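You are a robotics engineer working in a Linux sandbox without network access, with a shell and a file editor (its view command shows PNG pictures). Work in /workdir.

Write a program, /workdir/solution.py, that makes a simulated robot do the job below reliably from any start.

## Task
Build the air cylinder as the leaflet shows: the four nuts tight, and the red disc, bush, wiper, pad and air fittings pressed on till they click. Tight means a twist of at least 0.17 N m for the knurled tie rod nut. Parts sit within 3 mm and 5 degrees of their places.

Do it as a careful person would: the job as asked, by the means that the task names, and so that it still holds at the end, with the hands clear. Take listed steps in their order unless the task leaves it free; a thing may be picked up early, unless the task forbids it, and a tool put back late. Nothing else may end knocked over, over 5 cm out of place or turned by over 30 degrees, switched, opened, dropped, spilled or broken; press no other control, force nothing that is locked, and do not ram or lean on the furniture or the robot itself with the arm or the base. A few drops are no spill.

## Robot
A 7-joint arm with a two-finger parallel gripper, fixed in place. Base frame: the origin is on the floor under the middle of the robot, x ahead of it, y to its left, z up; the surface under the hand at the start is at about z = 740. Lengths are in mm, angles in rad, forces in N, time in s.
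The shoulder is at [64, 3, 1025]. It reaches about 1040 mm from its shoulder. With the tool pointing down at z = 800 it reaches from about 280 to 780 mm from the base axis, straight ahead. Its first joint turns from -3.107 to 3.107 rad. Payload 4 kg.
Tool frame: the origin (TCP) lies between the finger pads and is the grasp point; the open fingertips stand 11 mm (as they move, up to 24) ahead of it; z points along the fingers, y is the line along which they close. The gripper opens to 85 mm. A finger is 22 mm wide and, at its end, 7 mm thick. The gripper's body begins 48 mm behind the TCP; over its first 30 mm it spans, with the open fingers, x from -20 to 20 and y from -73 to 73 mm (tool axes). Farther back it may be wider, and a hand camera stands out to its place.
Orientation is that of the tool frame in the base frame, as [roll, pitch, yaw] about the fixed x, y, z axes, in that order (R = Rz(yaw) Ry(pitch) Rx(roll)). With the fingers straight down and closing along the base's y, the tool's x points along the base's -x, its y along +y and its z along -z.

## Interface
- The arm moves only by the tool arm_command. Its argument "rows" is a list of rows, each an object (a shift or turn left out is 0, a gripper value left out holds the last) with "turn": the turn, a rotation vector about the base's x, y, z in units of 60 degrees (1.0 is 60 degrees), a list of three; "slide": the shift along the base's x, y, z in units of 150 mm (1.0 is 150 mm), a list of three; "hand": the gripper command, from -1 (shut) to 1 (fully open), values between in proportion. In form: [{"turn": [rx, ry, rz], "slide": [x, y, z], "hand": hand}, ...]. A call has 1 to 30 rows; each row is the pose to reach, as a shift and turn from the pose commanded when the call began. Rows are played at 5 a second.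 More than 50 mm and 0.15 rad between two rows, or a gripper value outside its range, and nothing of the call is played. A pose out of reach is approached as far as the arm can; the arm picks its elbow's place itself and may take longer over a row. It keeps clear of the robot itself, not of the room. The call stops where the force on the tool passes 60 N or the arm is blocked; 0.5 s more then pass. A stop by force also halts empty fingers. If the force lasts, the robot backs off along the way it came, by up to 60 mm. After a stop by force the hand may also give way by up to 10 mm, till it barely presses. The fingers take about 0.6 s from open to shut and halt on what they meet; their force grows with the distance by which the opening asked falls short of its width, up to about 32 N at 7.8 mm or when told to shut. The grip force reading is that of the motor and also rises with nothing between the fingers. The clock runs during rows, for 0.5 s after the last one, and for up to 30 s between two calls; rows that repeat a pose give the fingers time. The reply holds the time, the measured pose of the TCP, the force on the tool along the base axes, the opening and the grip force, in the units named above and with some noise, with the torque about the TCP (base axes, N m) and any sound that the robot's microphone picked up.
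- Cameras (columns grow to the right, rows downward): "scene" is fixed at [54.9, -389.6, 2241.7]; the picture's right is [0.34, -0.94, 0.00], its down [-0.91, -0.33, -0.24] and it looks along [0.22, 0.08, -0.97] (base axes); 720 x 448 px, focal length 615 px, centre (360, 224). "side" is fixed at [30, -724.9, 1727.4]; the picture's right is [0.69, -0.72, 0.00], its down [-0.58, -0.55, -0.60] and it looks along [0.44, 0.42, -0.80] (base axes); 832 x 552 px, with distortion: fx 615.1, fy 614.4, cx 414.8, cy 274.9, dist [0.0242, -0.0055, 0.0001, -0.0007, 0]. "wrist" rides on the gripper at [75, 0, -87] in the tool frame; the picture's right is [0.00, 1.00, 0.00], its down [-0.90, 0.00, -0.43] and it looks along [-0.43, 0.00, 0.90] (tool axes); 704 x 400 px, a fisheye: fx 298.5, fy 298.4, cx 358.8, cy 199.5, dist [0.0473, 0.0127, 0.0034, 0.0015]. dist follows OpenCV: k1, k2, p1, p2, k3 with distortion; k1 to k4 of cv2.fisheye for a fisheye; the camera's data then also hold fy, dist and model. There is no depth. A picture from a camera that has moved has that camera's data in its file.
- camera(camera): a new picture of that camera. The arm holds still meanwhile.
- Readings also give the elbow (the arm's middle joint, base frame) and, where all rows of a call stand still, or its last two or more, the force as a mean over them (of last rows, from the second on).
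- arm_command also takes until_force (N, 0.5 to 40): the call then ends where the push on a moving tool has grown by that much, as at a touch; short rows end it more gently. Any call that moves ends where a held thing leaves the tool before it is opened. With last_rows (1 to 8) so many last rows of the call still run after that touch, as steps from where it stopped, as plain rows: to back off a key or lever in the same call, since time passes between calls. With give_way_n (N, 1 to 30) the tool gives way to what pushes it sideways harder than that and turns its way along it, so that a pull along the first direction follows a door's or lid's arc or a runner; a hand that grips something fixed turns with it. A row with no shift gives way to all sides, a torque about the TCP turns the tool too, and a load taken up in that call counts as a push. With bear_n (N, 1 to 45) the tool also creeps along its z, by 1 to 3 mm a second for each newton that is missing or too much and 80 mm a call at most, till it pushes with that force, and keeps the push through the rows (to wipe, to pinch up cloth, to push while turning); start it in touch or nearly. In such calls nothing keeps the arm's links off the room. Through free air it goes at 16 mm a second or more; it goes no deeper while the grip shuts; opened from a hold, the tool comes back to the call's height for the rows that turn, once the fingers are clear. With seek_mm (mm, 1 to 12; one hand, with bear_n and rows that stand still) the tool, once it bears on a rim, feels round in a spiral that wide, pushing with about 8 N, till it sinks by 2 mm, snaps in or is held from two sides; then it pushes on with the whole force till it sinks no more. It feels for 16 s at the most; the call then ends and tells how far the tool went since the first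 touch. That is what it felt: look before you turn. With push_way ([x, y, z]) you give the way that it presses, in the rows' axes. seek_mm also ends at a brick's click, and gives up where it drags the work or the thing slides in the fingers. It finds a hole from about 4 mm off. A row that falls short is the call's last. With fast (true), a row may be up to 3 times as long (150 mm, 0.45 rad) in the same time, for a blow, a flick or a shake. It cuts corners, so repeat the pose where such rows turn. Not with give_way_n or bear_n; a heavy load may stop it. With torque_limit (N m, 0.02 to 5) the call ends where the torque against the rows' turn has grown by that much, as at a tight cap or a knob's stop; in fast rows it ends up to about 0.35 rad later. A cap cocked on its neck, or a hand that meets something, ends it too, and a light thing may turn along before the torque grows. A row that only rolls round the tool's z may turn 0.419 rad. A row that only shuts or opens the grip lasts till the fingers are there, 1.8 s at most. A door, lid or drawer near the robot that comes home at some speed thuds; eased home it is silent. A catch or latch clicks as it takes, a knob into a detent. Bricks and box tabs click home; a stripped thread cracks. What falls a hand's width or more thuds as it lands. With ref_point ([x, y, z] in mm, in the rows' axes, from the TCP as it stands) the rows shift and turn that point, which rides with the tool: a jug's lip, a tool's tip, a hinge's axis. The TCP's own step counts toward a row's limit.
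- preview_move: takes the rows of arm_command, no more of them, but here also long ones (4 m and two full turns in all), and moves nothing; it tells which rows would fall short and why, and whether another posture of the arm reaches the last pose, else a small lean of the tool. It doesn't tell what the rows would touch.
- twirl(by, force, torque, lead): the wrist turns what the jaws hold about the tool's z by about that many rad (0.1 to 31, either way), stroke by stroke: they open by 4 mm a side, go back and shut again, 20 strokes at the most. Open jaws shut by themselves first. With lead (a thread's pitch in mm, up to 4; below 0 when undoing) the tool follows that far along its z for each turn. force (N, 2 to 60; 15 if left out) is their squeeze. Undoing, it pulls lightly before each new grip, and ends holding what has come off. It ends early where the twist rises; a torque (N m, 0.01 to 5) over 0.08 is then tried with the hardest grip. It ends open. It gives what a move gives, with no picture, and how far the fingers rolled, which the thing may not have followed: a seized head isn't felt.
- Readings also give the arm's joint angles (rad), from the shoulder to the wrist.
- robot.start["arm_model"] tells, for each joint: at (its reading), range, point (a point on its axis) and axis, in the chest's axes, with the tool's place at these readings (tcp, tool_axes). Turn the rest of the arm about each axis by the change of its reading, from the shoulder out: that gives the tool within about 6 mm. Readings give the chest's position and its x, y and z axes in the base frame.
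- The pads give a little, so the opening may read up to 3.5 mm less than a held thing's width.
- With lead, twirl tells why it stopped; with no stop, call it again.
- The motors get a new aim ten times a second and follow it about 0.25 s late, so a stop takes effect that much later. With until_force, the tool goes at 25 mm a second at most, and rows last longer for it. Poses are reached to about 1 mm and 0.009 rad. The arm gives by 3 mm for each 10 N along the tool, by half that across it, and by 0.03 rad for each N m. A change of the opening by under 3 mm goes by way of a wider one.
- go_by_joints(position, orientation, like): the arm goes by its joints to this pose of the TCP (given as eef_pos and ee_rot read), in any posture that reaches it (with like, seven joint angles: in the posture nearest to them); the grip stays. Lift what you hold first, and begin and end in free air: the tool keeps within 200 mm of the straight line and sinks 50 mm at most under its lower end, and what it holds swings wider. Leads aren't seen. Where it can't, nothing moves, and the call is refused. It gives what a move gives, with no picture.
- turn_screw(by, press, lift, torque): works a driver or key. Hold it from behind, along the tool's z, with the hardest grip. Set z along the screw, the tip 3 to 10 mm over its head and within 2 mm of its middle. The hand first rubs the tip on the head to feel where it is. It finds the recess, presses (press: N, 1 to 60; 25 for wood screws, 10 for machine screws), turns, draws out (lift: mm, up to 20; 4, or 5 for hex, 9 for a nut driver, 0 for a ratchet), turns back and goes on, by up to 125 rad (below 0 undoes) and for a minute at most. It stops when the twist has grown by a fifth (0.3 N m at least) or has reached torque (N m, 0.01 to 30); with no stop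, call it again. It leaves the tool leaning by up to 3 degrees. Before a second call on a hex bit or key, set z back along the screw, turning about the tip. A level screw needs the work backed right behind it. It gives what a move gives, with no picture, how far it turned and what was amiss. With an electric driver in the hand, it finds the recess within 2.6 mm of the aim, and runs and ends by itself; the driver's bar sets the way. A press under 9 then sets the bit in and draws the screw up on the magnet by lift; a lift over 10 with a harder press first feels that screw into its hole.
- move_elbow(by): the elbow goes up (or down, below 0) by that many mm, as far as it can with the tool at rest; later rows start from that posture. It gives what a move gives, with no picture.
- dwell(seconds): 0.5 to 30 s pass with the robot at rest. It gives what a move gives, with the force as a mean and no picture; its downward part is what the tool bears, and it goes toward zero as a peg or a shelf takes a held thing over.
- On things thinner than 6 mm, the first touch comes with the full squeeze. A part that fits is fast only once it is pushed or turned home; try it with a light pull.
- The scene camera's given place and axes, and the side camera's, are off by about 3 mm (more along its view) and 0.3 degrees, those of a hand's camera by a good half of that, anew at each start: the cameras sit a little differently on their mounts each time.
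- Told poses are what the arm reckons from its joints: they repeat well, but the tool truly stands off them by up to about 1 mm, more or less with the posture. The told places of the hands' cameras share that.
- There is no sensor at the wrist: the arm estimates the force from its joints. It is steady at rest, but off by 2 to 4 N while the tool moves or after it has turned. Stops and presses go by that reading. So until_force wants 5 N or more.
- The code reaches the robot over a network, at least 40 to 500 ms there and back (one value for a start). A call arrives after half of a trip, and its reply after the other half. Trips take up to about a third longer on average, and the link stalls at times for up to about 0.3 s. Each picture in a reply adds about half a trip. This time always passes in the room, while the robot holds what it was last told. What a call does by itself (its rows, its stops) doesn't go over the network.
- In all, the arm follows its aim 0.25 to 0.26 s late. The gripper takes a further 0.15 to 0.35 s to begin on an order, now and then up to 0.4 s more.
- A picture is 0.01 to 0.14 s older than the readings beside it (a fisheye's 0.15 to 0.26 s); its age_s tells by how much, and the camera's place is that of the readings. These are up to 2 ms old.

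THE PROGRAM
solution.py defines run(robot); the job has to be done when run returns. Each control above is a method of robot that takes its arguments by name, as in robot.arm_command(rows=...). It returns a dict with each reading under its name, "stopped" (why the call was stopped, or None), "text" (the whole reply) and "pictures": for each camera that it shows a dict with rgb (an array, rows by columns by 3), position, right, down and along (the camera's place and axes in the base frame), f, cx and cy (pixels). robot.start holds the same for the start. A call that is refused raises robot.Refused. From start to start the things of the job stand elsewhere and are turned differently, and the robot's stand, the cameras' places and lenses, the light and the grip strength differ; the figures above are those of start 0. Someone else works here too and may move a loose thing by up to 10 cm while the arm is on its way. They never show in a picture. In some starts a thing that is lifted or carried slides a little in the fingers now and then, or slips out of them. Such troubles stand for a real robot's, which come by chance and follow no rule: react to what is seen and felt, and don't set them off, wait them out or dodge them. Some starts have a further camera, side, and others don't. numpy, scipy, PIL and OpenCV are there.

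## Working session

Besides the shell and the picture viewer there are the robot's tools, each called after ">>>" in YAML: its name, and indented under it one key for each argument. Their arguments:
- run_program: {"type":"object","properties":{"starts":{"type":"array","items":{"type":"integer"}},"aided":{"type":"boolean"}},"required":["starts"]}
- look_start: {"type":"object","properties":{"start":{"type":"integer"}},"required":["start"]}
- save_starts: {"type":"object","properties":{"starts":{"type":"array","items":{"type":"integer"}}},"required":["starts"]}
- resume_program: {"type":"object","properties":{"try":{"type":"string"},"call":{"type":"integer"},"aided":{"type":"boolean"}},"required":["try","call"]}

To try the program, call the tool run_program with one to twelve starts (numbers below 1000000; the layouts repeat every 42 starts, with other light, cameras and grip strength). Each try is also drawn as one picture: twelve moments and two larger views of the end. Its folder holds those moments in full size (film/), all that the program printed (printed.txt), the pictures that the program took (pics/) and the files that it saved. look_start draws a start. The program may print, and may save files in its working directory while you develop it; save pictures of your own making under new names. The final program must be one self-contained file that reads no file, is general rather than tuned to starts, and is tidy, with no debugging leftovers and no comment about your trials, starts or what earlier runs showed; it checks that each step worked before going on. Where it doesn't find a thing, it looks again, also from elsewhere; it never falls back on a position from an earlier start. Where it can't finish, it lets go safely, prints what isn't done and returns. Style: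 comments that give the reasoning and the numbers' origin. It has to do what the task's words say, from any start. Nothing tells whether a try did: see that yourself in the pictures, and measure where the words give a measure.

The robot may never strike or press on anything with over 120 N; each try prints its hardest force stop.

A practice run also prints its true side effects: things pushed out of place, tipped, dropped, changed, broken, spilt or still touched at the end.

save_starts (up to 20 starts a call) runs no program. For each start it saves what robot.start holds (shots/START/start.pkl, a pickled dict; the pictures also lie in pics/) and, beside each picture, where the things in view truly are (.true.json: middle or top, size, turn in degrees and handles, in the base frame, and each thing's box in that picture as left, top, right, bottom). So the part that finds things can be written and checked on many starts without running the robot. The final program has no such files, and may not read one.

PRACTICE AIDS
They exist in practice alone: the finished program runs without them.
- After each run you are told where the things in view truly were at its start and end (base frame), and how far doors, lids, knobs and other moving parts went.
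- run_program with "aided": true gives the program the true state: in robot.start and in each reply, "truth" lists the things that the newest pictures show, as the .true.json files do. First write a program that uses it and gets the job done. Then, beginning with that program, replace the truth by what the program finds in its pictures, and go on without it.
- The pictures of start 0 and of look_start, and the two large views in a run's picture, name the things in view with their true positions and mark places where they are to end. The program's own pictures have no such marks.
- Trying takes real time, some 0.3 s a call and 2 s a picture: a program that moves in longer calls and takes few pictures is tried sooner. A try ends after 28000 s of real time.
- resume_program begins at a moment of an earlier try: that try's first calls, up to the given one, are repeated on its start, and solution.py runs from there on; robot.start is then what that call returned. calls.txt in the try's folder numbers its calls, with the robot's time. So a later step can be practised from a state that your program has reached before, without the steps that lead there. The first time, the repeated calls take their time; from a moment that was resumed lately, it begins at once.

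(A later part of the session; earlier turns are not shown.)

```bash
cd /workdir/dev; cat src/45_shapes.py src/50_chart.py src/55_fixture.py
```

```text
# ---------------------------------------------------------------------------------------------
# The parts' shapes, and fitting them to pictures
# ---------------------------------------------------------------------------------------------

def circle(radius, z, centre=(0, 0)):
    """Points and tangents round a level circle."""
    angles = np.linspace(0, 2 * np.pi, int(16 + 1.3 * radius), endpoint=False)
    return level(angles) * radius + vec(*centre, z), level(angles + np.pi / 2)


def stretch(a, b):
    """Points and tangents along a straight edge, short of its corners."""
    count = int(norm(b - a) / 4) + 1
    return a + np.outer((np.arange(count) + 0.5) / count, b - a), np.tile(unit(b - a), (count, 1))


class Shape:
    """A turned part as it is to be fitted: bands (top, radius, colour of the faces, colour of
    the side) from its foot at z = 0 up. Polished sides mirror the room and have no colour.
    grip is the band that the fingers hold; tips is the height of their ends then."""

    round = True

    def __init__(self, name, bands, bore, grip, tips, count=1):
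        self.name, self.bore, self.tips, self.count = name, bore, tips, count
        self.bands = [(low, *band) for low, band in zip([0] + [b[0] for b in bands], bands)]
        self.height = bands[-1][0]
        self.radius = max(band[1] for band in bands)
        self.grip, self.width = self.bands[grip][:2], 2 * bands[grip][1]
        self.balance = np.average([(low + top) / 2 for low, top, *_ in self.bands], weights=[
            (top - low) * (r * r - bore * bore) for low, top, r, _, _ in self.bands])
        self.flat = self.height < 10
        self.cloud = np.concatenate([circle(radius, z)[0] for low, top, radius, _, _ in self.bands
                                     for z in np.linspace(low, top, int((top - low) / 8) + 2)])

    def edges(self, eye):
        found = [circle(self.bore, z) for z in (0, self.height) if self.bore]
        for low, top, radius, _, _ in self.bands:
            found += [circle(radius, low), circle(radius, top)]
            if norm(eye[:2]) > 1.5 * radius:
                for side in (1, -1):
                    p = radius * level(heading(eye) + side * np.arccos(radius / norm(eye[:2])))
                    found.append(stretch(p + UP * low, p + UP * top))
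        return found

    def surfaces(self, eye, rays, shrink):
        """Per surface: the distance along each ray, whether the ray meets it, and its colour."""
        a, b = np.sum(rays[:, :2] ** 2, 1) + 1e-12, rays[:, :2] @ eye[:2]
        bore = self.bore and self.bore + shrink
        for low, top, radius, face, side in self.bands:
            low, top, radius = low + shrink, top - shrink, radius - shrink
            for z in (low, top):
                t = (z - eye[2]) / (rays[:, 2] + 1e-12)
                r = norm(eye[:2] + rays[:, :2] * t[:, None])
                yield t, (r <= radius) & (r >= bore), face
            for r, sign, colour in ((radius, -1, side), (bore, 1, side if self.flat else "")):
                root = b * b - a * (eye[:2] @ eye[:2] - r * r)
                t = (sign * np.sqrt(np.maximum(root, 0)) - b) / a
                z = eye[2] + t * rays[:, 2]
                yield t, (root > 0) & (z > low) & (z < top), colour

    def cast(self, eye, points, shrink=0.0):
        """Distance and colour ("air" for none) of what is first met toward each point."""
        depth, seen = np.full(len(points), np.inf), np.full(len(points), "air", "U6")
        for t, met, colour in self.surfaces(eye, unit(points - eye), shrink):
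            nearer = met & (t > 0) & (t < depth)
            depth[nearer], seen[nearer] = t[nearer], colour
        return depth, seen

    def outline(self, eye):
        """The edges seen from eye: points, the way across each, the colours ahead and behind."""
        points, along = map(np.concatenate, zip(*self.edges(eye)))
        across = unit(np.cross(along, points - eye))
        keep = self.cast(eye, points, 0.1)[0] > norm(points - eye) - 0.05
        points, across = points[keep], across[keep]
        return (points, across, self.cast(eye, points + 1.2 * across)[1],
                self.cast(eye, points - 1.2 * across)[1])

    def when_lying(self, colours):
        """A polished part on its side mirrors the ceiling in its sides, the mat in its faces."""
        polished = any(not band[4] for band in self.bands)
        return np.where(colours == "", "light", np.where(polished & (colours == "light"), "", colours))

    def lowest(self, axis):
        """Height of the lowest point over the origin when the part's axis points this way."""
        sine = np.hypot(axis[0], axis[1])
        return min(z * axis[2] - radius * sine for low, top, radius, _, _ in self.bands
                   for z in (low, top))

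    def resting(self, spot, axis=UP):
        """The pose with this axis in which its middle is over spot and it rests at that height."""
        return standing(at_height(spot - axis * self.height / 2, spot[2] - self.lowest(axis)), axis)

    def attitudes(self):
        """Its axis in each way that it can rest: upright, on its side, on its head."""
        if self.flat or not self.round:
            return [UP]
        lying = min((vec(np.sin(a), 0, np.cos(a)) for a in np.radians(np.arange(65, 106))),
                    key=lambda axis: self.balance * axis[2] - self.lowest(axis))
        return [UP, lying] + [-UP] * (self.height < 40)

    def solids(self, pose):
        return [Solid(pose, [radius], low, top) for low, top, radius, _, _ in self.bands]


class Cord(Shape):
    """An O-ring: its outline runs at the cord's radius from its middle circle."""

    def outline(self, eye):
        half = self.height / 2
        middle, along = circle(self.radius - half, half)
        across = unit(np.cross(along, middle - eye))
        across = np.r_[across, -across]
        return (np.r_[middle, middle] - half * across, across, np.full(len(across), "black"),
                np.full(len(across), "air"))


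class Plate(Shape):
    """A level face with holes, given by its corners; bands may stand on it."""

    round = False

    def __init__(self, corners, holes, face, *arguments):
        super().__init__(*arguments)
        self.corners, self.holes, self.face = np.array(corners, float), holes, face
        self.cloud = np.concatenate([points for points, _ in self.edges(UP)] + [self.cloud])

    def edges(self, eye):
        corners = [at_height(c, self.face) for c in self.corners]
        return (super().edges(eye) + [circle(r, self.face, (x, y)) for x, y, r in self.holes]
                + [stretch(a, b) for a, b in zip(corners, corners[1:] + corners[:1])])

    def surfaces(self, eye, rays, shrink):
        yield from super().surfaces(eye, rays, shrink)
        t = (self.face - shrink - eye[2]) / (rays[:, 2] + 1e-12)
        x, y = (eye[:2] + rays[:, :2] * t[:, None]).T
        met = np.zeros(len(t), bool)
        for a, b in zip(self.corners, np.roll(self.corners, 1, 0)):
            met ^= ((a[1] > y) != (b[1] > y)) & (x < a[0])  # all edges run along x or y
        for hole_x, hole_y, r in self.holes:
            met &= np.hypot(x - hole_x, y - hole_y) > r
        yield t, met, "light"

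    def solids(self, pose):
        return super().solids(pose) + [Solid(pose, (40, 40), 6, self.face),
                                       Solid(pose * Pose([55, 0, 0]), (15, 13), 6, self.face)]


def ring(name, colour, outside, bore, height):
    return Shape(name, [(height, outside / 2, colour, colour)], bore / 2, 0, 0.8)


TIE_RODS = [(30, 30), (-30, -30), (30, -30), (-30, 30)]  # crosswise, the order of tightening
PORT = 58.0  # from the cylinder's axis to the port in either lug

SEAL = Cord("barrel seal", [(4, 29, "black", "black")], 25, 0, 0.2)
ROD = Shape("piston rod", [(15, 6, "", ""), (21, 24.5, "light", ""), (33, 13.8, "light", ""),
                           (122, 8, "", ""), (137, 4.8, "light", "")], 0, 3, 97)
BLUE = ring("piston seal", "blue", 49, 28.2, 8)
BROWN = ring("sensor ring", "brown", 46, 28.2, 6)
RED = ring("retaining disc", "red", 49, 16.4, 8)
YELLOW = ring("cushion ring", "yellow", 34, 16.4, 6)
BARREL = Shape("cylinder barrel", [(64, 28, "light", "")], 25, 0, 54)
HEAD = Plate([(-40, -40), (40, -40), (40, -13), (70, -13), (70, 13), (40, 13), (40, 40), (-40, 40)],
             [(x, y, 4.7) for x, y in TIE_RODS] + [(PORT, 0, 5.2), (0, 0, 11)], 24,
             "cylinder head", [(24, 16.7, "", ""), (36, 16.7, "light", "light")], 12, 1, 25.5)
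NUT = Shape("tie rod nut", [(9, 8.2, "black", "black"), (22.6, 12, "black", "black")], 0, 1, 14.5, 4)
BUSH = Shape("rod bush", [(16, 10.8, "yellow", "yellow"), (24, 14, "yellow", "yellow")], 8.4, 1, 17)
WIPER = Shape("rod wiper ring", [(6.5, 14, "green", "green"), (8, 12.6, "green", "green")], 8.3, 0,
              1.5)
PAD = Shape("pressure pad", [(18, 13.5, "black", "black"), (24, 20, "light", "light")], 0, 1, 12)
FITTING = Shape("air fitting", [(9, 4.8, "yellow", "yellow"), (16, 8, "", ""), (25, 7, "", ""),
                                (29, 6.5, "blue", "blue")], 0, 2, 17, 2)


def seen_outline(shape, pose, view):
    """A part's outline in a view, and how far inside each edge its colour begins. Lying, its
    polished sides mirror the ceiling only where they face upward."""
    points, across, *sides = shape.outline(pose.into(view.pos))
    inset = np.zeros(len(points))
    if abs(pose.axis[2]) < 0.5:
        flank = (abs(across[:, 2]) < 0.02) & ((sides[0] == "") != (sides[1] == ""))
        inset = 0.3 * norm(points[:, :2]) * flank
        sides = [shape.when_lying(side) for side in sides]
    return points, across, inset, *sides


def likeness(shape, pose, views, shifts=np.zeros((1, 3)), cluttered=False):
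    """For each shift of the pose, how well (up to 1) the part's colours end at its outline.
    Before a cluttered ground, which may have the same colour, a step in brightness will do."""
    total, seen, count = np.zeros(len(shifts)), np.zeros(len(shifts)), 0
    for view in views:
        points, across, inset, ahead, behind = seen_outline(shape, pose, view)
        step = max(0.8, 1.4 * norm(view.pos - pose.pos) / view.focal[0])  # past the blur
        for colour in (set(ahead) | set(behind)) & set(COLOURS):
            side = (ahead == colour).astype(float) - (behind == colour)
            own = side != 0
            if own.any():
                inside, outside = (
                    view.project(pose.out((points + across * (side * by)[:, None])[own])
                                 + shifts[:, None]) for by in (step + inset, -step))
                clear = view.sees(inside) * view.sees(outside)
                ends = 1 - sample(view.colour(colour), outside)
                if cluttered:
                    contrast = norm(sample(view.rgb, inside) - sample(view.rgb, outside))
                    ends = np.maximum(ends, 0.8 * ramp(contrast, 20, 70))
                total += np.sum(clear * sample(view.colour(colour), inside) * ends, 1)
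                seen += clear.sum(1)
                count += own.sum()
    return total / np.maximum(seen, 0.4 * count + 1e-9)


def best_guess(shape, guesses, shifts, views, cluttered=False):
    scores = np.array([likeness(shape, guess, views, shifts, cluttered) for guess in guesses])
    guess, shift = np.unravel_index(scores.argmax(), scores.shape)
    return guesses[guess].shifted(shifts[shift])


def trace_edges(shape, pose, view, reach):
    """Seeks each edge of the outline within reach pixels. Gives the part's points, where they
    are seen, the direction across the edge (out of the part), and how clear the edge is."""
    points, across, _, ahead, behind = seen_outline(shape, pose, view)
    swap = ~np.isin(behind, list(COLOURS))
    across = np.where(swap[:, None], -across, across)
    inner, outer = np.where(swap, ahead, behind), np.where(swap, behind, ahead)
    uv = view.project(pose.out(points))
    normal = unit(view.project(pose.out(points + 0.1 * across)) - uv)
    steps = np.arange(-reach - 1, reach + 1.01, 0.25)
    line = uv[:, None] + steps[:, None] * normal[:, None]
    slope = norm(ndimage.gaussian_filter1d(sample(view.rgb, line), 2.5, 1, order=1, mode="nearest"))
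    liking = np.tile(np.exp(-(steps / reach) ** 2), (len(uv), 1))
    for colour in set(inner) & set(COLOURS):
        own = (inner == colour) & (outer != colour)
        shift = 1.5 * normal[own, None]
        image = view.colour(colour)
        liking[own] *= 0.15 + ramp(sample(image, line[own] - shift)
                                   - sample(image, line[own] + shift), 0, 0.7)
    peaks = (slope[:, 4:-4] >= slope[:, 3:-5]) & (slope[:, 4:-4] > slope[:, 5:-3])
    merit = (slope * liking)[:, 4:-4] * peaks
    best, rows = merit.argmax(1) + 4, np.arange(len(uv))
    before, peak, after = (slope[rows, best + k] for k in (-1, 0, 1))
    offset = steps[best] + 0.125 * (after - before) / np.maximum(2 * peak - before - after, 1e-6)
    weight = ramp(merit.max(1), 0.3, 2.0) * view.sees(line[:, 0]) * view.sees(line[:, -1])
    weight *= np.where(np.isin(inner, list(COLOURS)) & (inner != outer), 1.0, 0.25)
    keep = weight > 0.05
    return points[keep], (uv + offset[:, None] * normal)[keep], normal[keep], weight[keep]


def refine(shape, pose, views, spread=(20, 20, 20), tilt=1.0, reaches=(4, 2.5, 1.5),
           axes=np.eye(3)):
    """Fits a pose to the edges in the views. spread (mm, along the axes) and tilt (rad) tell how
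    far it may be off. Chamfers and blur make outlines a little thinner; that is fitted along."""
    middle = pose.out(UP * shape.height / 2)
    known = vec(*spread, *np.broadcast_to(tilt, 2), 1e-3 if shape.round else 1.0, 0.5)

    def moved(x):
        return pose.turned(pose.axes @ x[3:6], middle).shifted(axes @ x[:3])

    def misses(x):
        at, found = moved(x), []
        for view, (points, uv, normal, weight) in zip(views, traces):
            miss = np.sum((view.project(at.out(points)) - uv) * normal, 1) + x[6]
            found.append(weight * miss / np.sqrt(0.25 + miss * miss))  # stray edges count little
        return np.concatenate(found + [x / known])

    x = np.zeros(7)
    for reach in reaches:
        traces = [trace_edges(shape, moved(x), view, reach) for view in views]
        x = least_squares(misses, x, x_scale=np.minimum(known, [1, 1, 1, .05, .05, .05, 1]),
                          max_nfev=15).x
    return moved(x)


# ---------------------------------------------------------------------------------------------
# Charts of the bench, and finding things in them
# ---------------------------------------------------------------------------------------------

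class Chart:
    """The views laid together into plans of the bench, one per colour and height."""

    RES = 2.0  # mm per cell; the finest thing to be found, the barrel's rim, is 3 mm wide

    def __init__(self, views, frame, half):
        self.views, self.frame = views, frame
        spans = [np.arange(-h, h + 1, self.RES) for h in half]
        self.points = frame.out(np.stack(np.meshgrid(*spans, [0.0], indexing="ij"), -1)[:, :, 0])
        self._looks, self._plans = {}, {}

    def _look(self, view, z):
        """The cells that a view shows at under 60 degrees, their pixels and their weights."""
        steep = (view.pos[2] - self.frame.pos[2] - z) / norm(self.points + UP * z - view.pos)
        cells = steep > 0.5
        uv = view.project(self.points[cells] + UP * z).astype(np.float32)
        clear = sample(cv2.erode(view.clear, np.ones((13, 13), np.uint8)), uv)
        return cells, uv, (clear * (2 * steep[cells]) ** 14).astype(np.float32)

    def plan(self, colour, z):
        if z not in self._looks:
            self._looks[z] = [self._look(view, z) for view in self.views]
        if (colour, z) not in self._plans:
            total, weights = np.zeros((2,) + self.points.shape[:2], np.float32)
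            for view, (cells, uv, weight) in zip(self.views, self._looks[z]):
                total[cells] += weight * sample(view.colour(colour), uv)
                weights[cells] += weight
            self._plans[colour, z] = total / (weights + 0.01)
        return self._plans[colour, z]

    def match(self, pattern, size, z, yaw):
        """Per cell, how well (up to 1) a pattern fits there. pattern maps points within size of
        its origin to a list of (colour, where it is, where it is not)."""
        span = np.arange(-int(size / self.RES), int(size / self.RES) + 1) * self.RES
        points = np.stack(np.meshgrid(span, span, [0.0], indexing="ij"), -1).reshape(-1, 3)
        layers = pattern(points @ rot(UP * yaw))
        return sum(cv2.filter2D(self.plan(colour, z), -1,
                                (on / on.sum() - off / off.sum()).reshape(len(span), -1),
                                borderType=cv2.BORDER_CONSTANT)
                   for colour, on, off in layers) / len(layers)

    def best(self, pattern, size, z, yaws, where=True):
        """The score and the pose of the best fit of a pattern."""
        found = []
        for yaw in yaws:
            score = self.match(pattern, size, z, yaw) * where
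            cell = np.unravel_index(score.argmax(), score.shape)
            found.append((score[cell], Pose(self.points[cell], self.frame.axes @ rot(UP * yaw))))
        return max(found, key=lambda fit: fit[0])


def within(points, half_x, half_y, centre=(0, 0)):
    return (abs(points[..., 0] - centre[0]) < half_x) & (abs(points[..., 1] - centre[1]) < half_y)


def fixture_pattern(p):
    base = within(p, 40, 40) | within(p, 13, 15, (0, 55))
    plate = within(p, 64, 84)
    return [("black", plate & ~base, within(p, 80, 100) & ~plate), ("light", base, plate & ~base)]


def rail_pattern(p):
    frame = within(p, 12, 123) & ~within(p, 7, 111)
    return [("light", frame, within(p, 19, 135) & ~frame)]


def block_pattern(p):
    return [("light", within(p, 30, 112), within(p, 38, 124) & ~within(p, 30, 112))]


def leaflet_pattern(p):
    """Its lower edge, along y, with the bench's mat before it and past its ends."""
    sheet = within(p, 6, 212, (6, 0))
    return [("mat", within(p, 12, 240) & ~sheet, sheet)]


def part_pattern(shape, pose):
    """How a part at this pose looks from far above."""
    def pattern(p):
        seen = shape.cast(pose.into(UP * 1e4), pose.into(p))[1]
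        seen = seen.reshape(int(len(p) ** 0.5), -1)
        if abs(pose.axis[2]) < 0.5:
            seen = shape.when_lying(seen)
        return [(colour, seen == colour, (seen != colour) & (seen != "")
                 & ndimage.binary_dilation(seen == colour, iterations=3))
                for colour in COLOURS if np.sum(seen == colour) > 8]
    return pattern


def sightings(chart, shape, axis, where):
    """Rough poses at which the chart shows something like the part resting with this axis."""
    pose = shape.resting(np.zeros(3), axis)
    low, top, radius, _, _ = max(shape.bands[::-1], key=lambda band: band[2] * bool(band[3]))
    lying = abs(axis[2]) < 0.5
    z = 24 if shape is HEAD else (pose.out(UP * shape.height / 2)[2] if lying else
                                  max(pose.out(UP * low)[2], pose.out(UP * top)[2]))
    z = min((8, 16, 24, 64), key=lambda h: abs(h - z - 0.1))  # few heights, so plans are shared
    count = 1 if shape.round and not lying else 48 if shape in (HEAD, ROD) else 16
    yaws = np.arange(count) * 2 * np.pi / count
    size = 80 if shape is HEAD else np.hypot(shape.radius, lying * shape.height / 2) + 8
    scores = np.array([chart.match(part_pattern(shape, pose), size, z, yaw) for yaw in yaws])
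    score = scores.max(0) * where
    peaks = np.argwhere((score == ndimage.maximum_filter(score, 9)) & (score > 0.2))
    peaks = sorted(map(tuple, peaks), key=lambda cell: -score[cell])
    return [(score[cell], Pose(chart.points[cell], chart.frame.axes
                               @ rot(UP * yaws[scores[(..., *cell)].argmax()])) * pose)
            for cell in peaks]


# ---------------------------------------------------------------------------------------------
# The fixture, and the hand camera's true place
# ---------------------------------------------------------------------------------------------

# The fixture's frame has its origin on the bench under the cylinder's axis and y toward the base's
# port. Its measures, like those of the parts, were triangulated from close pictures.
SCREWS = vec(*[(x, y, 12.6) for x in (56, -56) for y in (76, -76)])


def find_screw(view, near, reach):
    """Pixel of the bright ring of a screw head (8 mm, with a 3.4 mm socket), or None."""
    res = 0.25
    span = np.arange(-reach - 7, reach + 7.01, res)
    grid = near + np.stack([*np.meshgrid(span, span), np.zeros((len(span),) * 2)], -1)
    r = np.hypot(*np.mgrid[-28:29, -28:29]) * res
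    ring = cv2.GaussianBlur(((r > 1.7) & (r < 4)).astype(np.float32), (0, 0), 3)
    match = cv2.matchTemplate(sample(view.rgb, view.project(grid)).mean(2), ring,
                              cv2.TM_CCOEFF_NORMED)
    _, best, _, (col, row) = cv2.minMaxLoc(match)
    labels, _ = ndimage.label(match > best - 0.05)
    row, col = ndimage.center_of_mass((match - best + 0.05) * (labels == labels[row, col]))
    uv = view.project(near + vec(col * res - reach, row * res - reach, 0))
    return uv if best > 0.82 and view.sees(uv) > 0.5 else None


def calibrate(views, fixture, mount, height_known):
    """Fits the fixture's pose and the camera's mount to the plate's screws in several views."""
    x = np.r_[fixture.pos, rotvec_of(fixture.axes), mount[:6]]
    start = np.r_[fixture.pos, 0, 0, x[5], np.zeros(6)]
    # Spreads of what is known beforehand; the mount's are those of the robot's description.
    spread = vec(20, 20, 0.02 if height_known else 2, 0.002, 0.002, 1, 3, 3, 3, *[0.004] * 3)
    for reach in (10, 3):
        found = []
        for view in views:
            view.remount(np.r_[x[6:], mount[6:]])
            for screw in SCREWS:
                uv = find_screw(view, Pose(x[:3], rot(x[3:6])).out(screw), reach)
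                if uv is not None:
                    found.append((view, screw, uv))

        def misses(x):
            for view in views:
                view.remount(np.r_[x[6:], mount[6:]])
            pose = Pose(x[:3], rot(x[3:6]))
            pixels = [(view.project(pose.out(screw)) - uv) / 0.25 for view, screw, uv in found]
            return np.concatenate(pixels + [(x - start) / spread])

        fit = least_squares(misses, x, loss="soft_l1", x_scale=np.minimum(spread, 1))
        x = fit.x
    good = int((norm(fit.fun[:-12].reshape(-1, 2)) < 3).sum())
    log('calib', x[:3], x[3:6]*1000, x[6:9], x[9:]*1000, good, len(found), fit.fun[:-12].std()/4)  # DEV
    return Pose(x[:3], rot(x[3:6])), np.r_[x[6:], mount[6:]], good
```

```bash
cd /workdir/dev; cat src/60_bench.py src/70_handler.py
```

```text
# ---------------------------------------------------------------------------------------------
# What is where on the bench
# ---------------------------------------------------------------------------------------------

# Large parts first: what lies inside one of them (a dark bore, say) is not a nut.
PARTS = [HEAD, BARREL, PAD, ROD, RED, BLUE, BROWN, BUSH, YELLOW, WIPER, SEAL, NUT, FITTING]


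class Item:
    """A loose part: its pose, how well that fits, and the views that showed it."""

    def __init__(self, shape, pose, views):
        self.shape, self.pose, self.views = shape, pose, views
        self.score = likeness(shape, pose, views)[0]
        self.middle = pose.out(UP * shape.height / 2)
        self.solids = shape.solids(pose)
        self.lying = abs(pose.axis[2]) < 0.5

    def grips(self, lean):
        """Tool poses that hold the part across its axis, leant so far about the closing line."""
        shape, axis, (low, top) = self.shape, self.pose.axis, self.shape.grip
        across = unit(np.cross(UP, axis)) if abs(axis[2]) < 0.999 else self.pose.axes[:, 0]
        # Each hold: a height on the axis, how far the tips sink past it, and the closing line.
        if self.lying:
            down = np.cross(across, axis)
            holds = [(height, min(shape.width / 2 - 1.2, 14), across * side) for side in (1, -1)
                     for height in ((shape.tips + top) / 2, np.clip(shape.balance, low + 3, top))]
        else:
            down = -axis * np.sign(axis[2])
            hold = (top, top - shape.tips) if axis[2] > 0 else (low, top - low - 1)
            holds = [(*hold, rot(axis * k * np.pi / 12) @ across) for k in range(24)]
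        # A leaning fingertip has one corner deepest. It goes so far past the part's middle that
        # the pad is centred on the part at 0.3 of the way up from there.
        corner, turn = vec(-11 * np.sign(lean), 0, tip_ahead(shape.width)), rot([0, lean, 0])
        for height, sink, closing in holds:
            past = lean and np.clip(0.3 * sink / np.tan(2 * lean), -10, 10)
            axes = np.column_stack([np.cross(closing, down), closing, down])
            yield (Pose(self.pose.out(UP * height), axes)
                   * Pose(vec(-past, 0, sink) - turn @ corner, turn))


def best_views(views, shape, pose, count=3):
    """The nearest views that show most of a part."""
    points = pose.out(shape.cloud)
    showing = [view for view in views if view.sees(view.project(points)).mean() > 0.9]
    return sorted(showing, key=lambda view: norm(view.pos - pose.pos))[:count]


class Bench:
    """The fixed things, as solids, and the loose parts."""

    def __init__(self, fixture, views):
        self.fixture, self.z, self.items = fixture, fixture.pos[2], []
        self.left = {shape: shape.count for shape in PARTS}
        chart = self.chart(views)
        cells = fixture.into(chart.points)
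        # Rails and block are screwed on square to the fixture; the leaflet's stand is not.
        rail = chart.best(rail_pattern, 140, 8, [0])[1]
        other = chart.best(rail_pattern, 140, 8, [0], abs(rail.into(chart.points)[..., 0]) > 40)[1]
        block = chart.best(block_pattern, 135, 24, [0], within(cells, 150, 500))[1]
        self.leaflet = chart.best(leaflet_pattern, 245, 4, np.arange(-0.45, 0.46, 0.025),
                                  within(cells, 130, 300, (220, 0)))[1]
        self.low = [Solid(rail, (12, 124), 0, 8), Solid(other, (12, 124), 0, 8),
                    Solid(block, (30, 113), 0, 22), Solid(fixture, (64, 84), 0, 10),
                    Solid(fixture, (60, 13), 0, 22), Solid(fixture, (40, 40), 0, 32),
                    Solid(fixture * Pose([0, 55, 0]), (13, 15), 0, 32)]
        # The sheet leans back by half a radian and stands 260 mm high.
        self.tall = [Solid(self.leaflet * Pose([0, 0, 0], rot([0, 0.46, 0])) * Pose([27, 0, 0]),
                           (30, 222), 0, 310)]
        self.tall += [Solid(fixture * Pose([x, y, 0]), [4], 0, 131) for x, y in TIE_RODS]
        self.mat = self._mat_outline(chart)

    def _mat_outline(self, chart):
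        labels, _ = ndimage.label(ndimage.binary_opening(chart.plan("mat", 4) > 0.7, iterations=4))
        mat = labels == np.bincount(labels[labels > 0]).argmax()
        corners = self.fixture.into(chart.points[mat])
        return np.percentile(corners, 0.05, 0), np.percentile(corners, 99.95, 0)

    def chart(self, views, centre=None, half=(360, 720)):
        centre = self.fixture.out([60, 0, 0]) if centre is None else at_height(centre, self.z)
        return Chart(views, Pose(centre, rot(UP * heading(self.fixture.axes[:, 0]))), half)

    def open_mat(self, points, margin=0.0):
        """Whether points are over the mat and not behind the leaflet, whose drawings mislead."""
        p, q = self.fixture.into(points)[..., :2], self.leaflet.into(points)
        return (np.all((p > self.mat[0][:2] + margin) & (p < self.mat[1][:2] - margin), -1)
                & ~((q[..., 0] > -margin) & (abs(q[..., 1]) < 215 + margin)))

    def floor(self, point):
        """The spot under a point at which a thing would rest."""
        tops = [2 * solid.half[2] for solid in self.low
                if solid.gap(at_height(point, self.z + 4)) < 0]
        return at_height(point, self.z + max(tops, default=0))

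    def solids(self, but=None):
        return self.low + self.tall + [s for i in self.items if i is not but for s in i.solids]

    def fit(self, shape, pose, views):
        """The item at about this pose. Rings may lie on a rail or lean on its edge."""
        middle = pose.out(UP * shape.height / 2)
        spot = at_height(middle, self.z)
        guesses = [pose, Pose(pose.pos + UP * (self.floor(middle)[2] - pose.pos[2]
                                               - shape.lowest(pose.axis)), pose.axes)]
        if shape.flat and gap_to(self.low, spot + UP * 4) < shape.radius + 3:
            guesses += [shape.resting(spot, unit(UP + level(a) * rise / shape.radius))
                        for a in np.arange(8) * np.pi / 4 + heading(self.fixture.axes[:, 0])
                        for rise in (4.5, 7.5)]
        elif shape is HEAD or abs(pose.axis[2]) < 0.5:
            guesses += [guesses[1].turned(UP * (a + b), middle)
                        for a in np.arange(-2, 3) * (0.03 if shape in (HEAD, ROD) else 0.1)
                        for b in np.arange(4 if shape is HEAD else 1) * np.pi / 2]
        shifts = vec(*[(x, y, 0) for x in range(-4, 5) for y in range(-4, 5)]) * 1.2
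        pose = refine(shape, best_guess(shape, guesses, shifts, views), views, (5, 5, 2), 0.1)
        return Item(shape, self.at_rest(shape, pose, views), views)

    def at_rest(self, shape, pose, views):
        """A part that rests about as it would on a level floor does so exactly, unless there is
        something to lean on. That sharpens the fit."""
        middle = pose.out(UP * shape.height / 2)
        axis = max((rot(UP * heading(pose.axis)) @ axis for axis in shape.attitudes()),
                   key=lambda axis: axis @ pose.axis)
        exact = shape.resting(self.floor(middle), axis)
        may_lean = gap_to(self.low, exact.out(shape.cloud) * [1, 1, 0] + UP * self.z).min() < 3
        if may_lean and (angle_between(axis, pose.axis) > (0.09 if shape.flat else 0.2)
                         or abs(exact.out(UP * shape.height / 2)[2] - middle[2]) > 4):
            return pose
        if abs(axis[2]) < 0.5:
            exact.axes = rot(UP * heading(axis)) @ rot([0, np.arccos(axis[2]), 0])
            return refine(shape, exact, views, (5, 5, 0.05), (0.1, 0.0005))
        exact.axes = rot(swing(pose.axis, axis)) @ pose.axes
        return refine(shape, exact, views, (5, 5, 0.05), 0.0005)

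    def known(self, shape):
        return [item for item in self.items if item.shape is shape]

    def built_in(self, shape, pose):
        self.left[shape] -= 1
        self.tall += shape.solids(pose)

    def take_stock(self, views):
        self.items, chart = [], self.chart(views)
        for shape in PARTS:
            if self.left[shape]:
                self.find(chart, shape)

    def recheck(self, item, views):
        """Fits an item anew to close views. If the newest doesn't bear it out, the part is sought
        in that view alone, since it may have been moved. None if it isn't there either."""
        fresh = self.fit(item.shape, item.pose, views)
        doubt = likeness(item.shape, fresh.pose, views[-1:])[0] < (0.3 if fresh.lying else 0.5)
        log('  recheck', item.shape.name, len(views), fresh.middle, 'moved', fresh.middle - item.middle, 'tilt %.1f' % np.degrees(angle_between(fresh.pose.axis, UP)), 's %.2f' % fresh.score, doubt)  # DEV
        self.items.remove(item)
        if doubt or fresh.lying and item.shape is not ROD and fresh.score < 0.6:
            found = self.find(self.chart(views[-1:], item.middle, (110, 110)), item.shape, 1)
            if found:
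                return found[0]
        self.items.append(item if doubt else fresh)
        return None if doubt else fresh

    def find(self, chart, shape, count=None):
        """Adds the missing parts of this shape from the chart. Upright ones are by far the most
        usual, so other attitudes are only tried where those don't convince."""
        count = count or self.left[shape] - len(self.known(shape))
        where, found = self.open_mat(chart.points), []
        taken = self.solids()
        for axis in shape.attitudes():
            tried = 0
            for score, pose in sightings(chart, shape, axis, where):
                middle = pose.out(UP * shape.height / 2)
                pose = Pose(UP * (self.floor(middle)[2] - self.z)) * pose
                views = best_views(chart.views, shape, pose)
                if views and is_free(shape, pose, taken) and self.may_be_loose(shape, middle):
                    item = self.fit(shape, pose, views)
                    found.append((item.score + 0.5 * score - 0.15 * (axis[2] < -0.5), item))
                    tried += 1
                if tried > count + 2 or sum(merit > 1.05 for merit, _ in found) >= count:
                    break
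            if sum(merit > 1.05 for merit, _ in found) >= count:
                break
        added = []
        log('   find', shape.name, ' '.join('%.2f/%.2f@%d,%d,%d' % (m, i.score, *i.middle[:2], np.degrees(np.arccos(min(1,i.pose.axis[2])))) for m, i in sorted(found, key=lambda f: -f[0])[:count + 2]))  # DEV
        for merit, item in sorted(found, key=lambda fit: -fit[0]):
            if merit > 0.55 and len(added) < count and is_free(shape, item.pose, self.solids()):
                added.append(item)
                self.items.append(item)
        return added

    def may_be_loose(self, shape, point):
        """Not on the cylinder itself, and not in the block's dark holes."""
        return not (within(self.fixture.into(point), 44, 44) or self.floor(point)[2] > self.z + 15)


def is_free(shape, pose, solids):
    """Whether a part at this pose keeps out of the solids, but for the error of a rough fit."""
    core = np.outer(np.arange(2, shape.height, 4), UP)
    return (gap_to(solids, pose.out(core)).min() > 0 or shape.flat) and np.mean(
        gap_to(solids, pose.out(shape.cloud)) < -1) < 0.3


# ---------------------------------------------------------------------------------------------
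# Looking round, picking up and putting down
# ---------------------------------------------------------------------------------------------

PLAY = 12.0  # the fingers open by so much more than a part's width


def pitch_of(held):
    """How far a held part's axis is turned from the hand's, about the closing line. Above 0,
    the camera is on the hand's lower side once the part is upright."""
    return np.arctan2(-held.axis[0], -held.axis[2])


def crowding(gap):
    """What it costs to pass things this closely. Fits are good to 2 mm, so more overlap is out."""
    return 0.25 * max(0, 7 - gap) + 6 * max(0, -gap) if gap > -2 else np.inf


class Handler(Arm):
    """The arm together with what it has seen. `shape` is the part in the fingers, if any, and
    `held` its pose in the tool's frame."""

    def __init__(self, robot):
        super().__init__(robot)
        self.mount = np.zeros(12)
        self.bench = self.shape = self.held = self.lost_at = None

    def look(self):
        picture = self.call("camera", camera="wrist")["pictures"]["wrist"]
        return View(picture, self.tool, self.opening, self.mount)

    def overlook(self, bearing, radius, height=360):
        """The tool's pose from which the camera looks straight down on that place."""
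        axes = hand_axes(bearing + np.pi / 2) @ rot([0, 0.445, 0])
        return Pose(self.polar(bearing, radius, BENCH + height) - axes @ CAMERA.pos, axes)

    def survey(self, radius):
        """Pictures along a half circle, 145 mm apart, so that every place shows in several."""
        views = []
        for bearing in np.radians(np.arange(-96, 97, 16)) * (1 if self.aim.pos[1] < 0 else -1):
            if self.bench:
                self.travel(self.made_safe(self.overlook(bearing, radius), hand_cloud(85)), 85)
            else:
                self.follow(self.arc(self.overlook(bearing, radius)), 85)
            views.append(self.look())
        return views

    def get_bearings(self):
        """Finds the fixture, calibrates the camera on it, and charts the bench and the parts."""
        bearing = self.bearing(self.tool.pos)
        self.straighten(Pose(self.polar(bearing, 400, BENCH + 360), hand_axes(bearing + np.pi / 2)))
        for radius in (520, 440):
            views = self.survey(radius)
            self.mount[6:] = np.mean([view.offset for view in views], 0)
            chart = Chart(views, Pose([400, 0, BENCH]), (450, 800))
            score, fixture = chart.best(fixture_pattern, 130, 16, np.arange(-1.5, 1.51, 0.1))
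            if score > 0.45:
                break
        else:
            raise Setback("the fixture was not found")
        yaws = self.bearing(fixture.pos) + vec(2.7, 1.4, 0, -1.4, -2.7)
        self.follow(self.arc(Pose(fixture.out(UP * 250), hand_axes(yaws[0]))))
        close = []
        for yaw in yaws:
            self.follow(self.arc(Pose(fixture.out(UP * 175), hand_axes(yaw))))
            close.append(self.look())
        fixture, self.mount, screws = calibrate(close, fixture, self.mount, False)
        if screws < 6:
            raise Setback("the fixture's screws were not found")
        # Pictures can't tell the bench's height from the camera's; the lug's top (32) is felt.
        on_lug = fixture * Pose([0, PORT + 7, 32 + tip_ahead(0)], hand_axes(np.pi / 2))
        self.follow(self.arc(on_lug.backed(120)), 0)
        self.move(on_lug.backed(12), 25)
        if self.touch(on_lug.backed(-8)):
            fixture = fixture.shifted(UP * (self.tool.pos - on_lug.pos))
        self.move(on_lug.backed(120), 25)
        fixture, self.mount, _ = calibrate(close, fixture, self.mount, True)
        for view in views:
            view.remount(self.mount)
        self.bench = Bench(Pose(fixture.pos, rot(UP * heading(fixture.axes[:, 0]))), views)
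        self.bench.tall.append(Solid(Pose(at_height(self.shoulder, BENCH)), [100], 0, 350))
        self.bench.take_stock(views)

    def cloud(self, opening):
        hand = hand_cloud(opening)
        return np.r_[hand, self.held.out(self.shape.cloud)] if self.shape else hand

    def made_safe(self, pose, cloud):
        """The pose, drawn into the arm's reach and raised until the cloud is 15 mm clear."""
        solids = self.bench.solids()
        for _ in range(40):
            points, wrist = pose.out(cloud), self.wrist(pose)
            if self.posture(pose, 0.06) is None and abs(self.radius(wrist) - 450) > 60:
                pose = pose.shifted(10 * level(self.bearing(wrist)) * np.sign(450 - self.radius(wrist)))
            elif min(gap_to(solids, points).min(), points[:, 2].min() - self.bench.z - 20) < 15:
                pose = pose.shifted(12 * UP)
            else:
                break
        return pose

    def travel(self, end, opening=None):
        """Goes over everything on the way, but no higher: a part that slips out falls less far."""
        cloud = np.r_[self.cloud(self.opening), hand_cloud(opening or self.opening)]
        way = [self.made_safe(pose, cloud) for pose in [self.aim] + self.arc(end)]
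        need = ndimage.maximum_filter1d([pose.pos[2] for pose in way], 3)
        hump = np.minimum(np.maximum.accumulate(need), np.maximum.accumulate(need[::-1])[::-1])
        way = [self.made_safe(Pose(at_height(pose.pos, z), pose.axes), cloud)
               for pose, z in zip(way, hump)]
        poses = [self.aim]
        for pose in way + [end]:
            if norm(pose.pos - poses[-1].pos) + norm(pose.turn_to(poses[-1])) > 1e-3:
                poses += self.line(pose, start=poses[-1])
        self.follow(poses[1:] or poses, opening)

    def tidy_elbow(self, allowed=110):
        """The elbow drifts sideways as the arm swings round, which costs reach."""
        sideways = level(self.bearing(self.wrist(self.tool)) + np.pi / 2)
        if abs((self.elbow - self.shoulder) @ sideways) > allowed:
            bearing = self.bearing(self.tool.pos)
            pose = Pose(self.polar(bearing, 440, BENCH + 290), hand_axes(bearing))
            self.travel(pose)
            self.straighten(pose)

    def locate(self, shape):
        """A loose part of this shape. Where one is missing, looks where it was last, then over
        the whole bench, then over the whole bench from nearer and from farther."""
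        bench = self.bench
        if self.lost_at is not None:
            place, self.lost_at = self.lost_at, None
            bearing, radius, views = self.bearing(place), np.clip(self.radius(place), 380, 600), []
            for side in (-1, 0, 1):
                pose = self.overlook(bearing + side * 110 / radius, radius, 320)
                self.travel(self.made_safe(pose, hand_cloud(85)), 85)
                views.append(self.look())
            bench.find(bench.chart(views, place, (240, 240)), shape)
        for radius in (520, 400, 600):
            if not bench.known(shape):
                bench.take_stock(self.survey(radius))
        if not bench.known(shape):
            raise Defeat(f"the {shape.name} is nowhere to be seen")
        return min(bench.known(shape), key=lambda item: (item.lying, norm(item.middle - self.tool.pos)))

    def hand_cost(self, tool, openings, solids, backs=(0,)):
        """The crowding of the hand at a pose and on its way there, or inf if it can't be there."""
        if any(self.posture(tool.backed(back)) is None for back in backs):
            return np.inf
        cloud = np.concatenate([hand_cloud(opening) for opening in openings])
        points = np.array([tool.backed(back).out(cloud) for back in backs])
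        over_bench = points[0, :, 2] - self.bench.z + np.where(cloud[:, 2] > -10, 8, -3)  # tips may
        return crowding(min(gap_to(solids, points).min(), over_bench.min()))

    def raising(self, item, tool):
        """Tool poses that stand the lying rod up while its heavy foot stays on the bench."""
        foot, turn, poses = item.pose.out(UP * 16), swing(item.pose.axis, UP), []
        for share in np.linspace(0, 1, 20)[1:]:
            rod = item.pose.turned(turn * share, foot)
            lift = self.bench.floor(foot)[2] + 4 * share - rod.pos[2] - ROD.lowest(rod.axis)
            poses.append(tool.turned(turn * share, foot).shifted(UP * lift))
        return poses

    def plan_grip(self, item, step):
        """The best grip: one that suits the step if there is any, else one that comes near it,
        with room for the hand, little lean, and little turning from where the hand is."""
        choices = []
        for lean in np.radians([0, 9, 15, 21, 27, 33, 39, 45, 51]):
            for tool in [*item.grips(lean), *item.grips(-lean)] if lean else item.grips(0.0):
                misfit = step.misfit(tool.inverse() * item.pose, 0.06)
                cost = (12 + 4 * misfit) * (misfit > 0) + lean + 0.3 * norm(self.aim.turn_to(tool))
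                if item.shape is ROD and item.lying and misfit:  # only carried: it must balance
                    cost += 0.3 * abs(item.pose.into(tool.out(UP * 17))[2] - ROD.balance) + 5 * lean
                choices.append((cost, misfit, tool))
        best, width, solids = (np.inf, None), item.shape.width, self.bench.solids(item)
        for cost, misfit, tool in sorted(choices, key=lambda choice: choice[0]):
            if cost >= best[0]:
                break
            cost += self.hand_cost(tool, (width, width + PLAY), solids, (0, 25, 60))
            if item.shape is ROD and item.lying and not misfit:
                cost += max(self.hand_cost(pose, [width], solids)
                            for pose in self.raising(item, tool)[::2])
            if cost < best[0]:
                best = cost, tool
        if best[1] is None:
            self.miss(item, "can't be reached")
        return best[1]

    def miss(self, item, why):
        self.bench.items.remove(item)
        self.lost_at = item.middle
        raise Setback(f"the {item.shape.name} {why}")

    def close_in(self, item, step):
        """Looks at a part from afar and from just before the grip; gives it and the grip."""
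        shape, views = item.shape, []
        near = 14 + (shape.width if item.lying else shape.height - shape.tips)
        grip = self.plan_grip(item, step)
        for _ in range(6):
            pose = grip.backed(near)
            if not views:
                pose = self.made_safe(pose.backed(70), hand_cloud(shape.width + PLAY))
            if views and norm(self.aim.turn_to(pose)) < 0.3:
                self.move(pose, 30)
            else:
                self.travel(pose, shape.width + PLAY)
            views.append(self.look())
            seen = self.bench.recheck(item, views)
            if seen is None:
                self.miss(item, "is not where it was")
            item, views = seen, list(seen.views)
            grip = self.plan_grip(item, step)
            if norm(self.aim.turn_to(grip)) < 0.15 and norm(grip.backed(near).pos - pose.pos) < 6:
                return item, grip
        self.miss(item, "can't be made out")

    def pick(self, step):
        self.tidy_elbow()
        item, grip = self.close_in(self.locate(step.shape), step)
        shape, before = item.shape, self.aim
        if self.touch(grip) and norm(grip.pos - self.tool.pos) > 2.5:
            self.move(before)
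            self.miss(item, "could not be got between the fingers")
        # 8 mm short of the width gives the full force, and the fingers don't snap shut on a slip.
        self.set_opening(shape.width - 14)
        if not -3.5 < self.opening - shape.width < 2.5:
            self.set_opening(shape.width + PLAY)
            self.move(before)
            self.miss(item, "was not in the fingers")
        self.bench.items.remove(item)
        self.shape, self.held = shape, squeezed(shape, self.tool.inverse() * item.pose)
        log('HELD', shape.name, self.held.pos, 'pitch %.3f' % pitch_of(self.held))  # DEV
        if shape is ROD and item.lying and not step.misfit(self.held):
            self.follow(self.raising(item, self.aim))
        else:
            self.move(self.aim.backed(30), 15)

    def check_hold(self):
        """Measures the held part's pose anew, since it may have slid in the fingers."""
        shape, view, tool = self.shape, self.look(), self.tool
        tight = refine(shape, tool * self.held, [view], (2, 0.3, 0.3), 0.004, (2.5, 1.5), tool.axes)
        pads = tool.out(UP * (tip_ahead(shape.width) - 3))
        guesses = [(tool * self.held).turned(tool.axes[:, 1] * pitch, pads)
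                   for pitch in np.arange(-6, 7) * min(0.08, 2.5 / shape.height)]
        shifts = vec(*[(x, 0, z) for x in range(-8, 9) for z in range(-8, 13, 2)]) @ tool.axes.T
        loose = refine(shape, best_guess(shape, guesses, shifts, [view], True), [view], (4, 0.3, 4), 0.1,
                       axes=tool.axes)
        scores = [likeness(shape, pose, [view], cluttered=True)[0] for pose in (tight, loose)]
        log('  hold', shape.name, self.held.pos, *['| %s %.3f s=%.2f' % ((tool.inverse() * p).pos, pitch_of(tool.inverse() * p), s) for p, s in zip((tight, loose), scores)])  # DEV
        self.held = tool.inverse() * (loose if scores[1] > scores[0] + 0.06 else tight)

    def free_place(self):
        """A tool pose that stands the held part on free mat within easy reach; where the grip
        doesn't allow that, one that lays it down crosswise, as suits a leaning grip."""
        bench, shape, solids = self.bench, self.shape, self.bench.solids()
        spots = bench.fixture.out([(x, y, 0) for x in range(-240, 400, 20) for y in range(-600, 600, 20)])
        room = np.minimum(gap_to(solids, spots + 4 * UP), gap_to(bench.tall, spots + 90 * UP) - 20)
        pitch = abs(pitch_of(self.held))
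        cost = (np.maximum(0, shape.radius + 60 - room) + 0.03 * norm(spots - self.tool.pos)
                + np.maximum(0, abs(self.radius(spots) - 470) - (120 if pitch < 0.6 else 40))
                + 1e3 * ~bench.open_mat(spots, 50 + shape.radius))
        lying = pitch > 1.0 or shape is ROD
        rest = shape.resting(np.zeros(3), shape.attitudes()[lying and not shape.flat and shape.round])
        turn = rot(swing(self.tool.axes @ self.held.axis, rest.axis)) @ self.tool.axes
        if lying:
            turn = hand_axes(0, [0, wrap(pitch_of(self.held) - np.sign(pitch_of(self.held))
                                         * np.arccos(rest.axis[2])), 0])
        best = np.inf, None
        for k in np.argsort(cost)[:40:4]:
            for yaw in np.arange(12) * np.pi / 6:
                axes = rot(UP * yaw) @ turn
                part = shape.resting(spots[k], axes @ self.held.axis)
                tool = Pose(part.pos - axes @ self.held.pos, axes)
                total = (0.05 * cost[k] + 0.3 * norm(self.aim.turn_to(tool))
                         + 3 * abs(part.axis @ level(self.bearing(spots[k]))))
                if total < best[0]:
                    total += self.hand_cost(tool, [shape.width + PLAY], solids, (0, 60))
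                    total += crowding(gap_to(solids, (tool * self.held).out(shape.cloud)).min() - 15)
                if total < best[0]:
                    best = total, tool
        if best[1] is None:
            raise Defeat(f"there is no room to put the {shape.name} down")
        return best[1]

    def put_down(self):
        place = self.free_place()
        self.travel(place.shifted(UP * 22))
        self.check_hold()
        self.touch(place.shifted(-UP * 6))
        self.bench.items.append(Item(self.shape, self.tool * self.held, []))
        back = self.shape.height - self.shape.tips + 15
        self.let_go()
        self.move(self.aim.backed(back), 25)

    def let_go(self):
        self.set_opening(self.shape.width + PLAY - 2)
        self.shape = self.held = None


def squeezed(shape, held):
    """A part's pose in the hand once the flat pads have centred and squared it. A round part's
    y is laid along the closing line."""
    point = held.out(UP * (shape.tips + shape.grip[1]) / 2)
    held = held.turned(swing(held.axis, held.axis * [1, 0, 1]), point).shifted([0, -point[1], 0])
    if shape.round:
        held.axes = rot([0, np.arctan2(held.axis[0], held.axis[2]), 0])
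    return held
```

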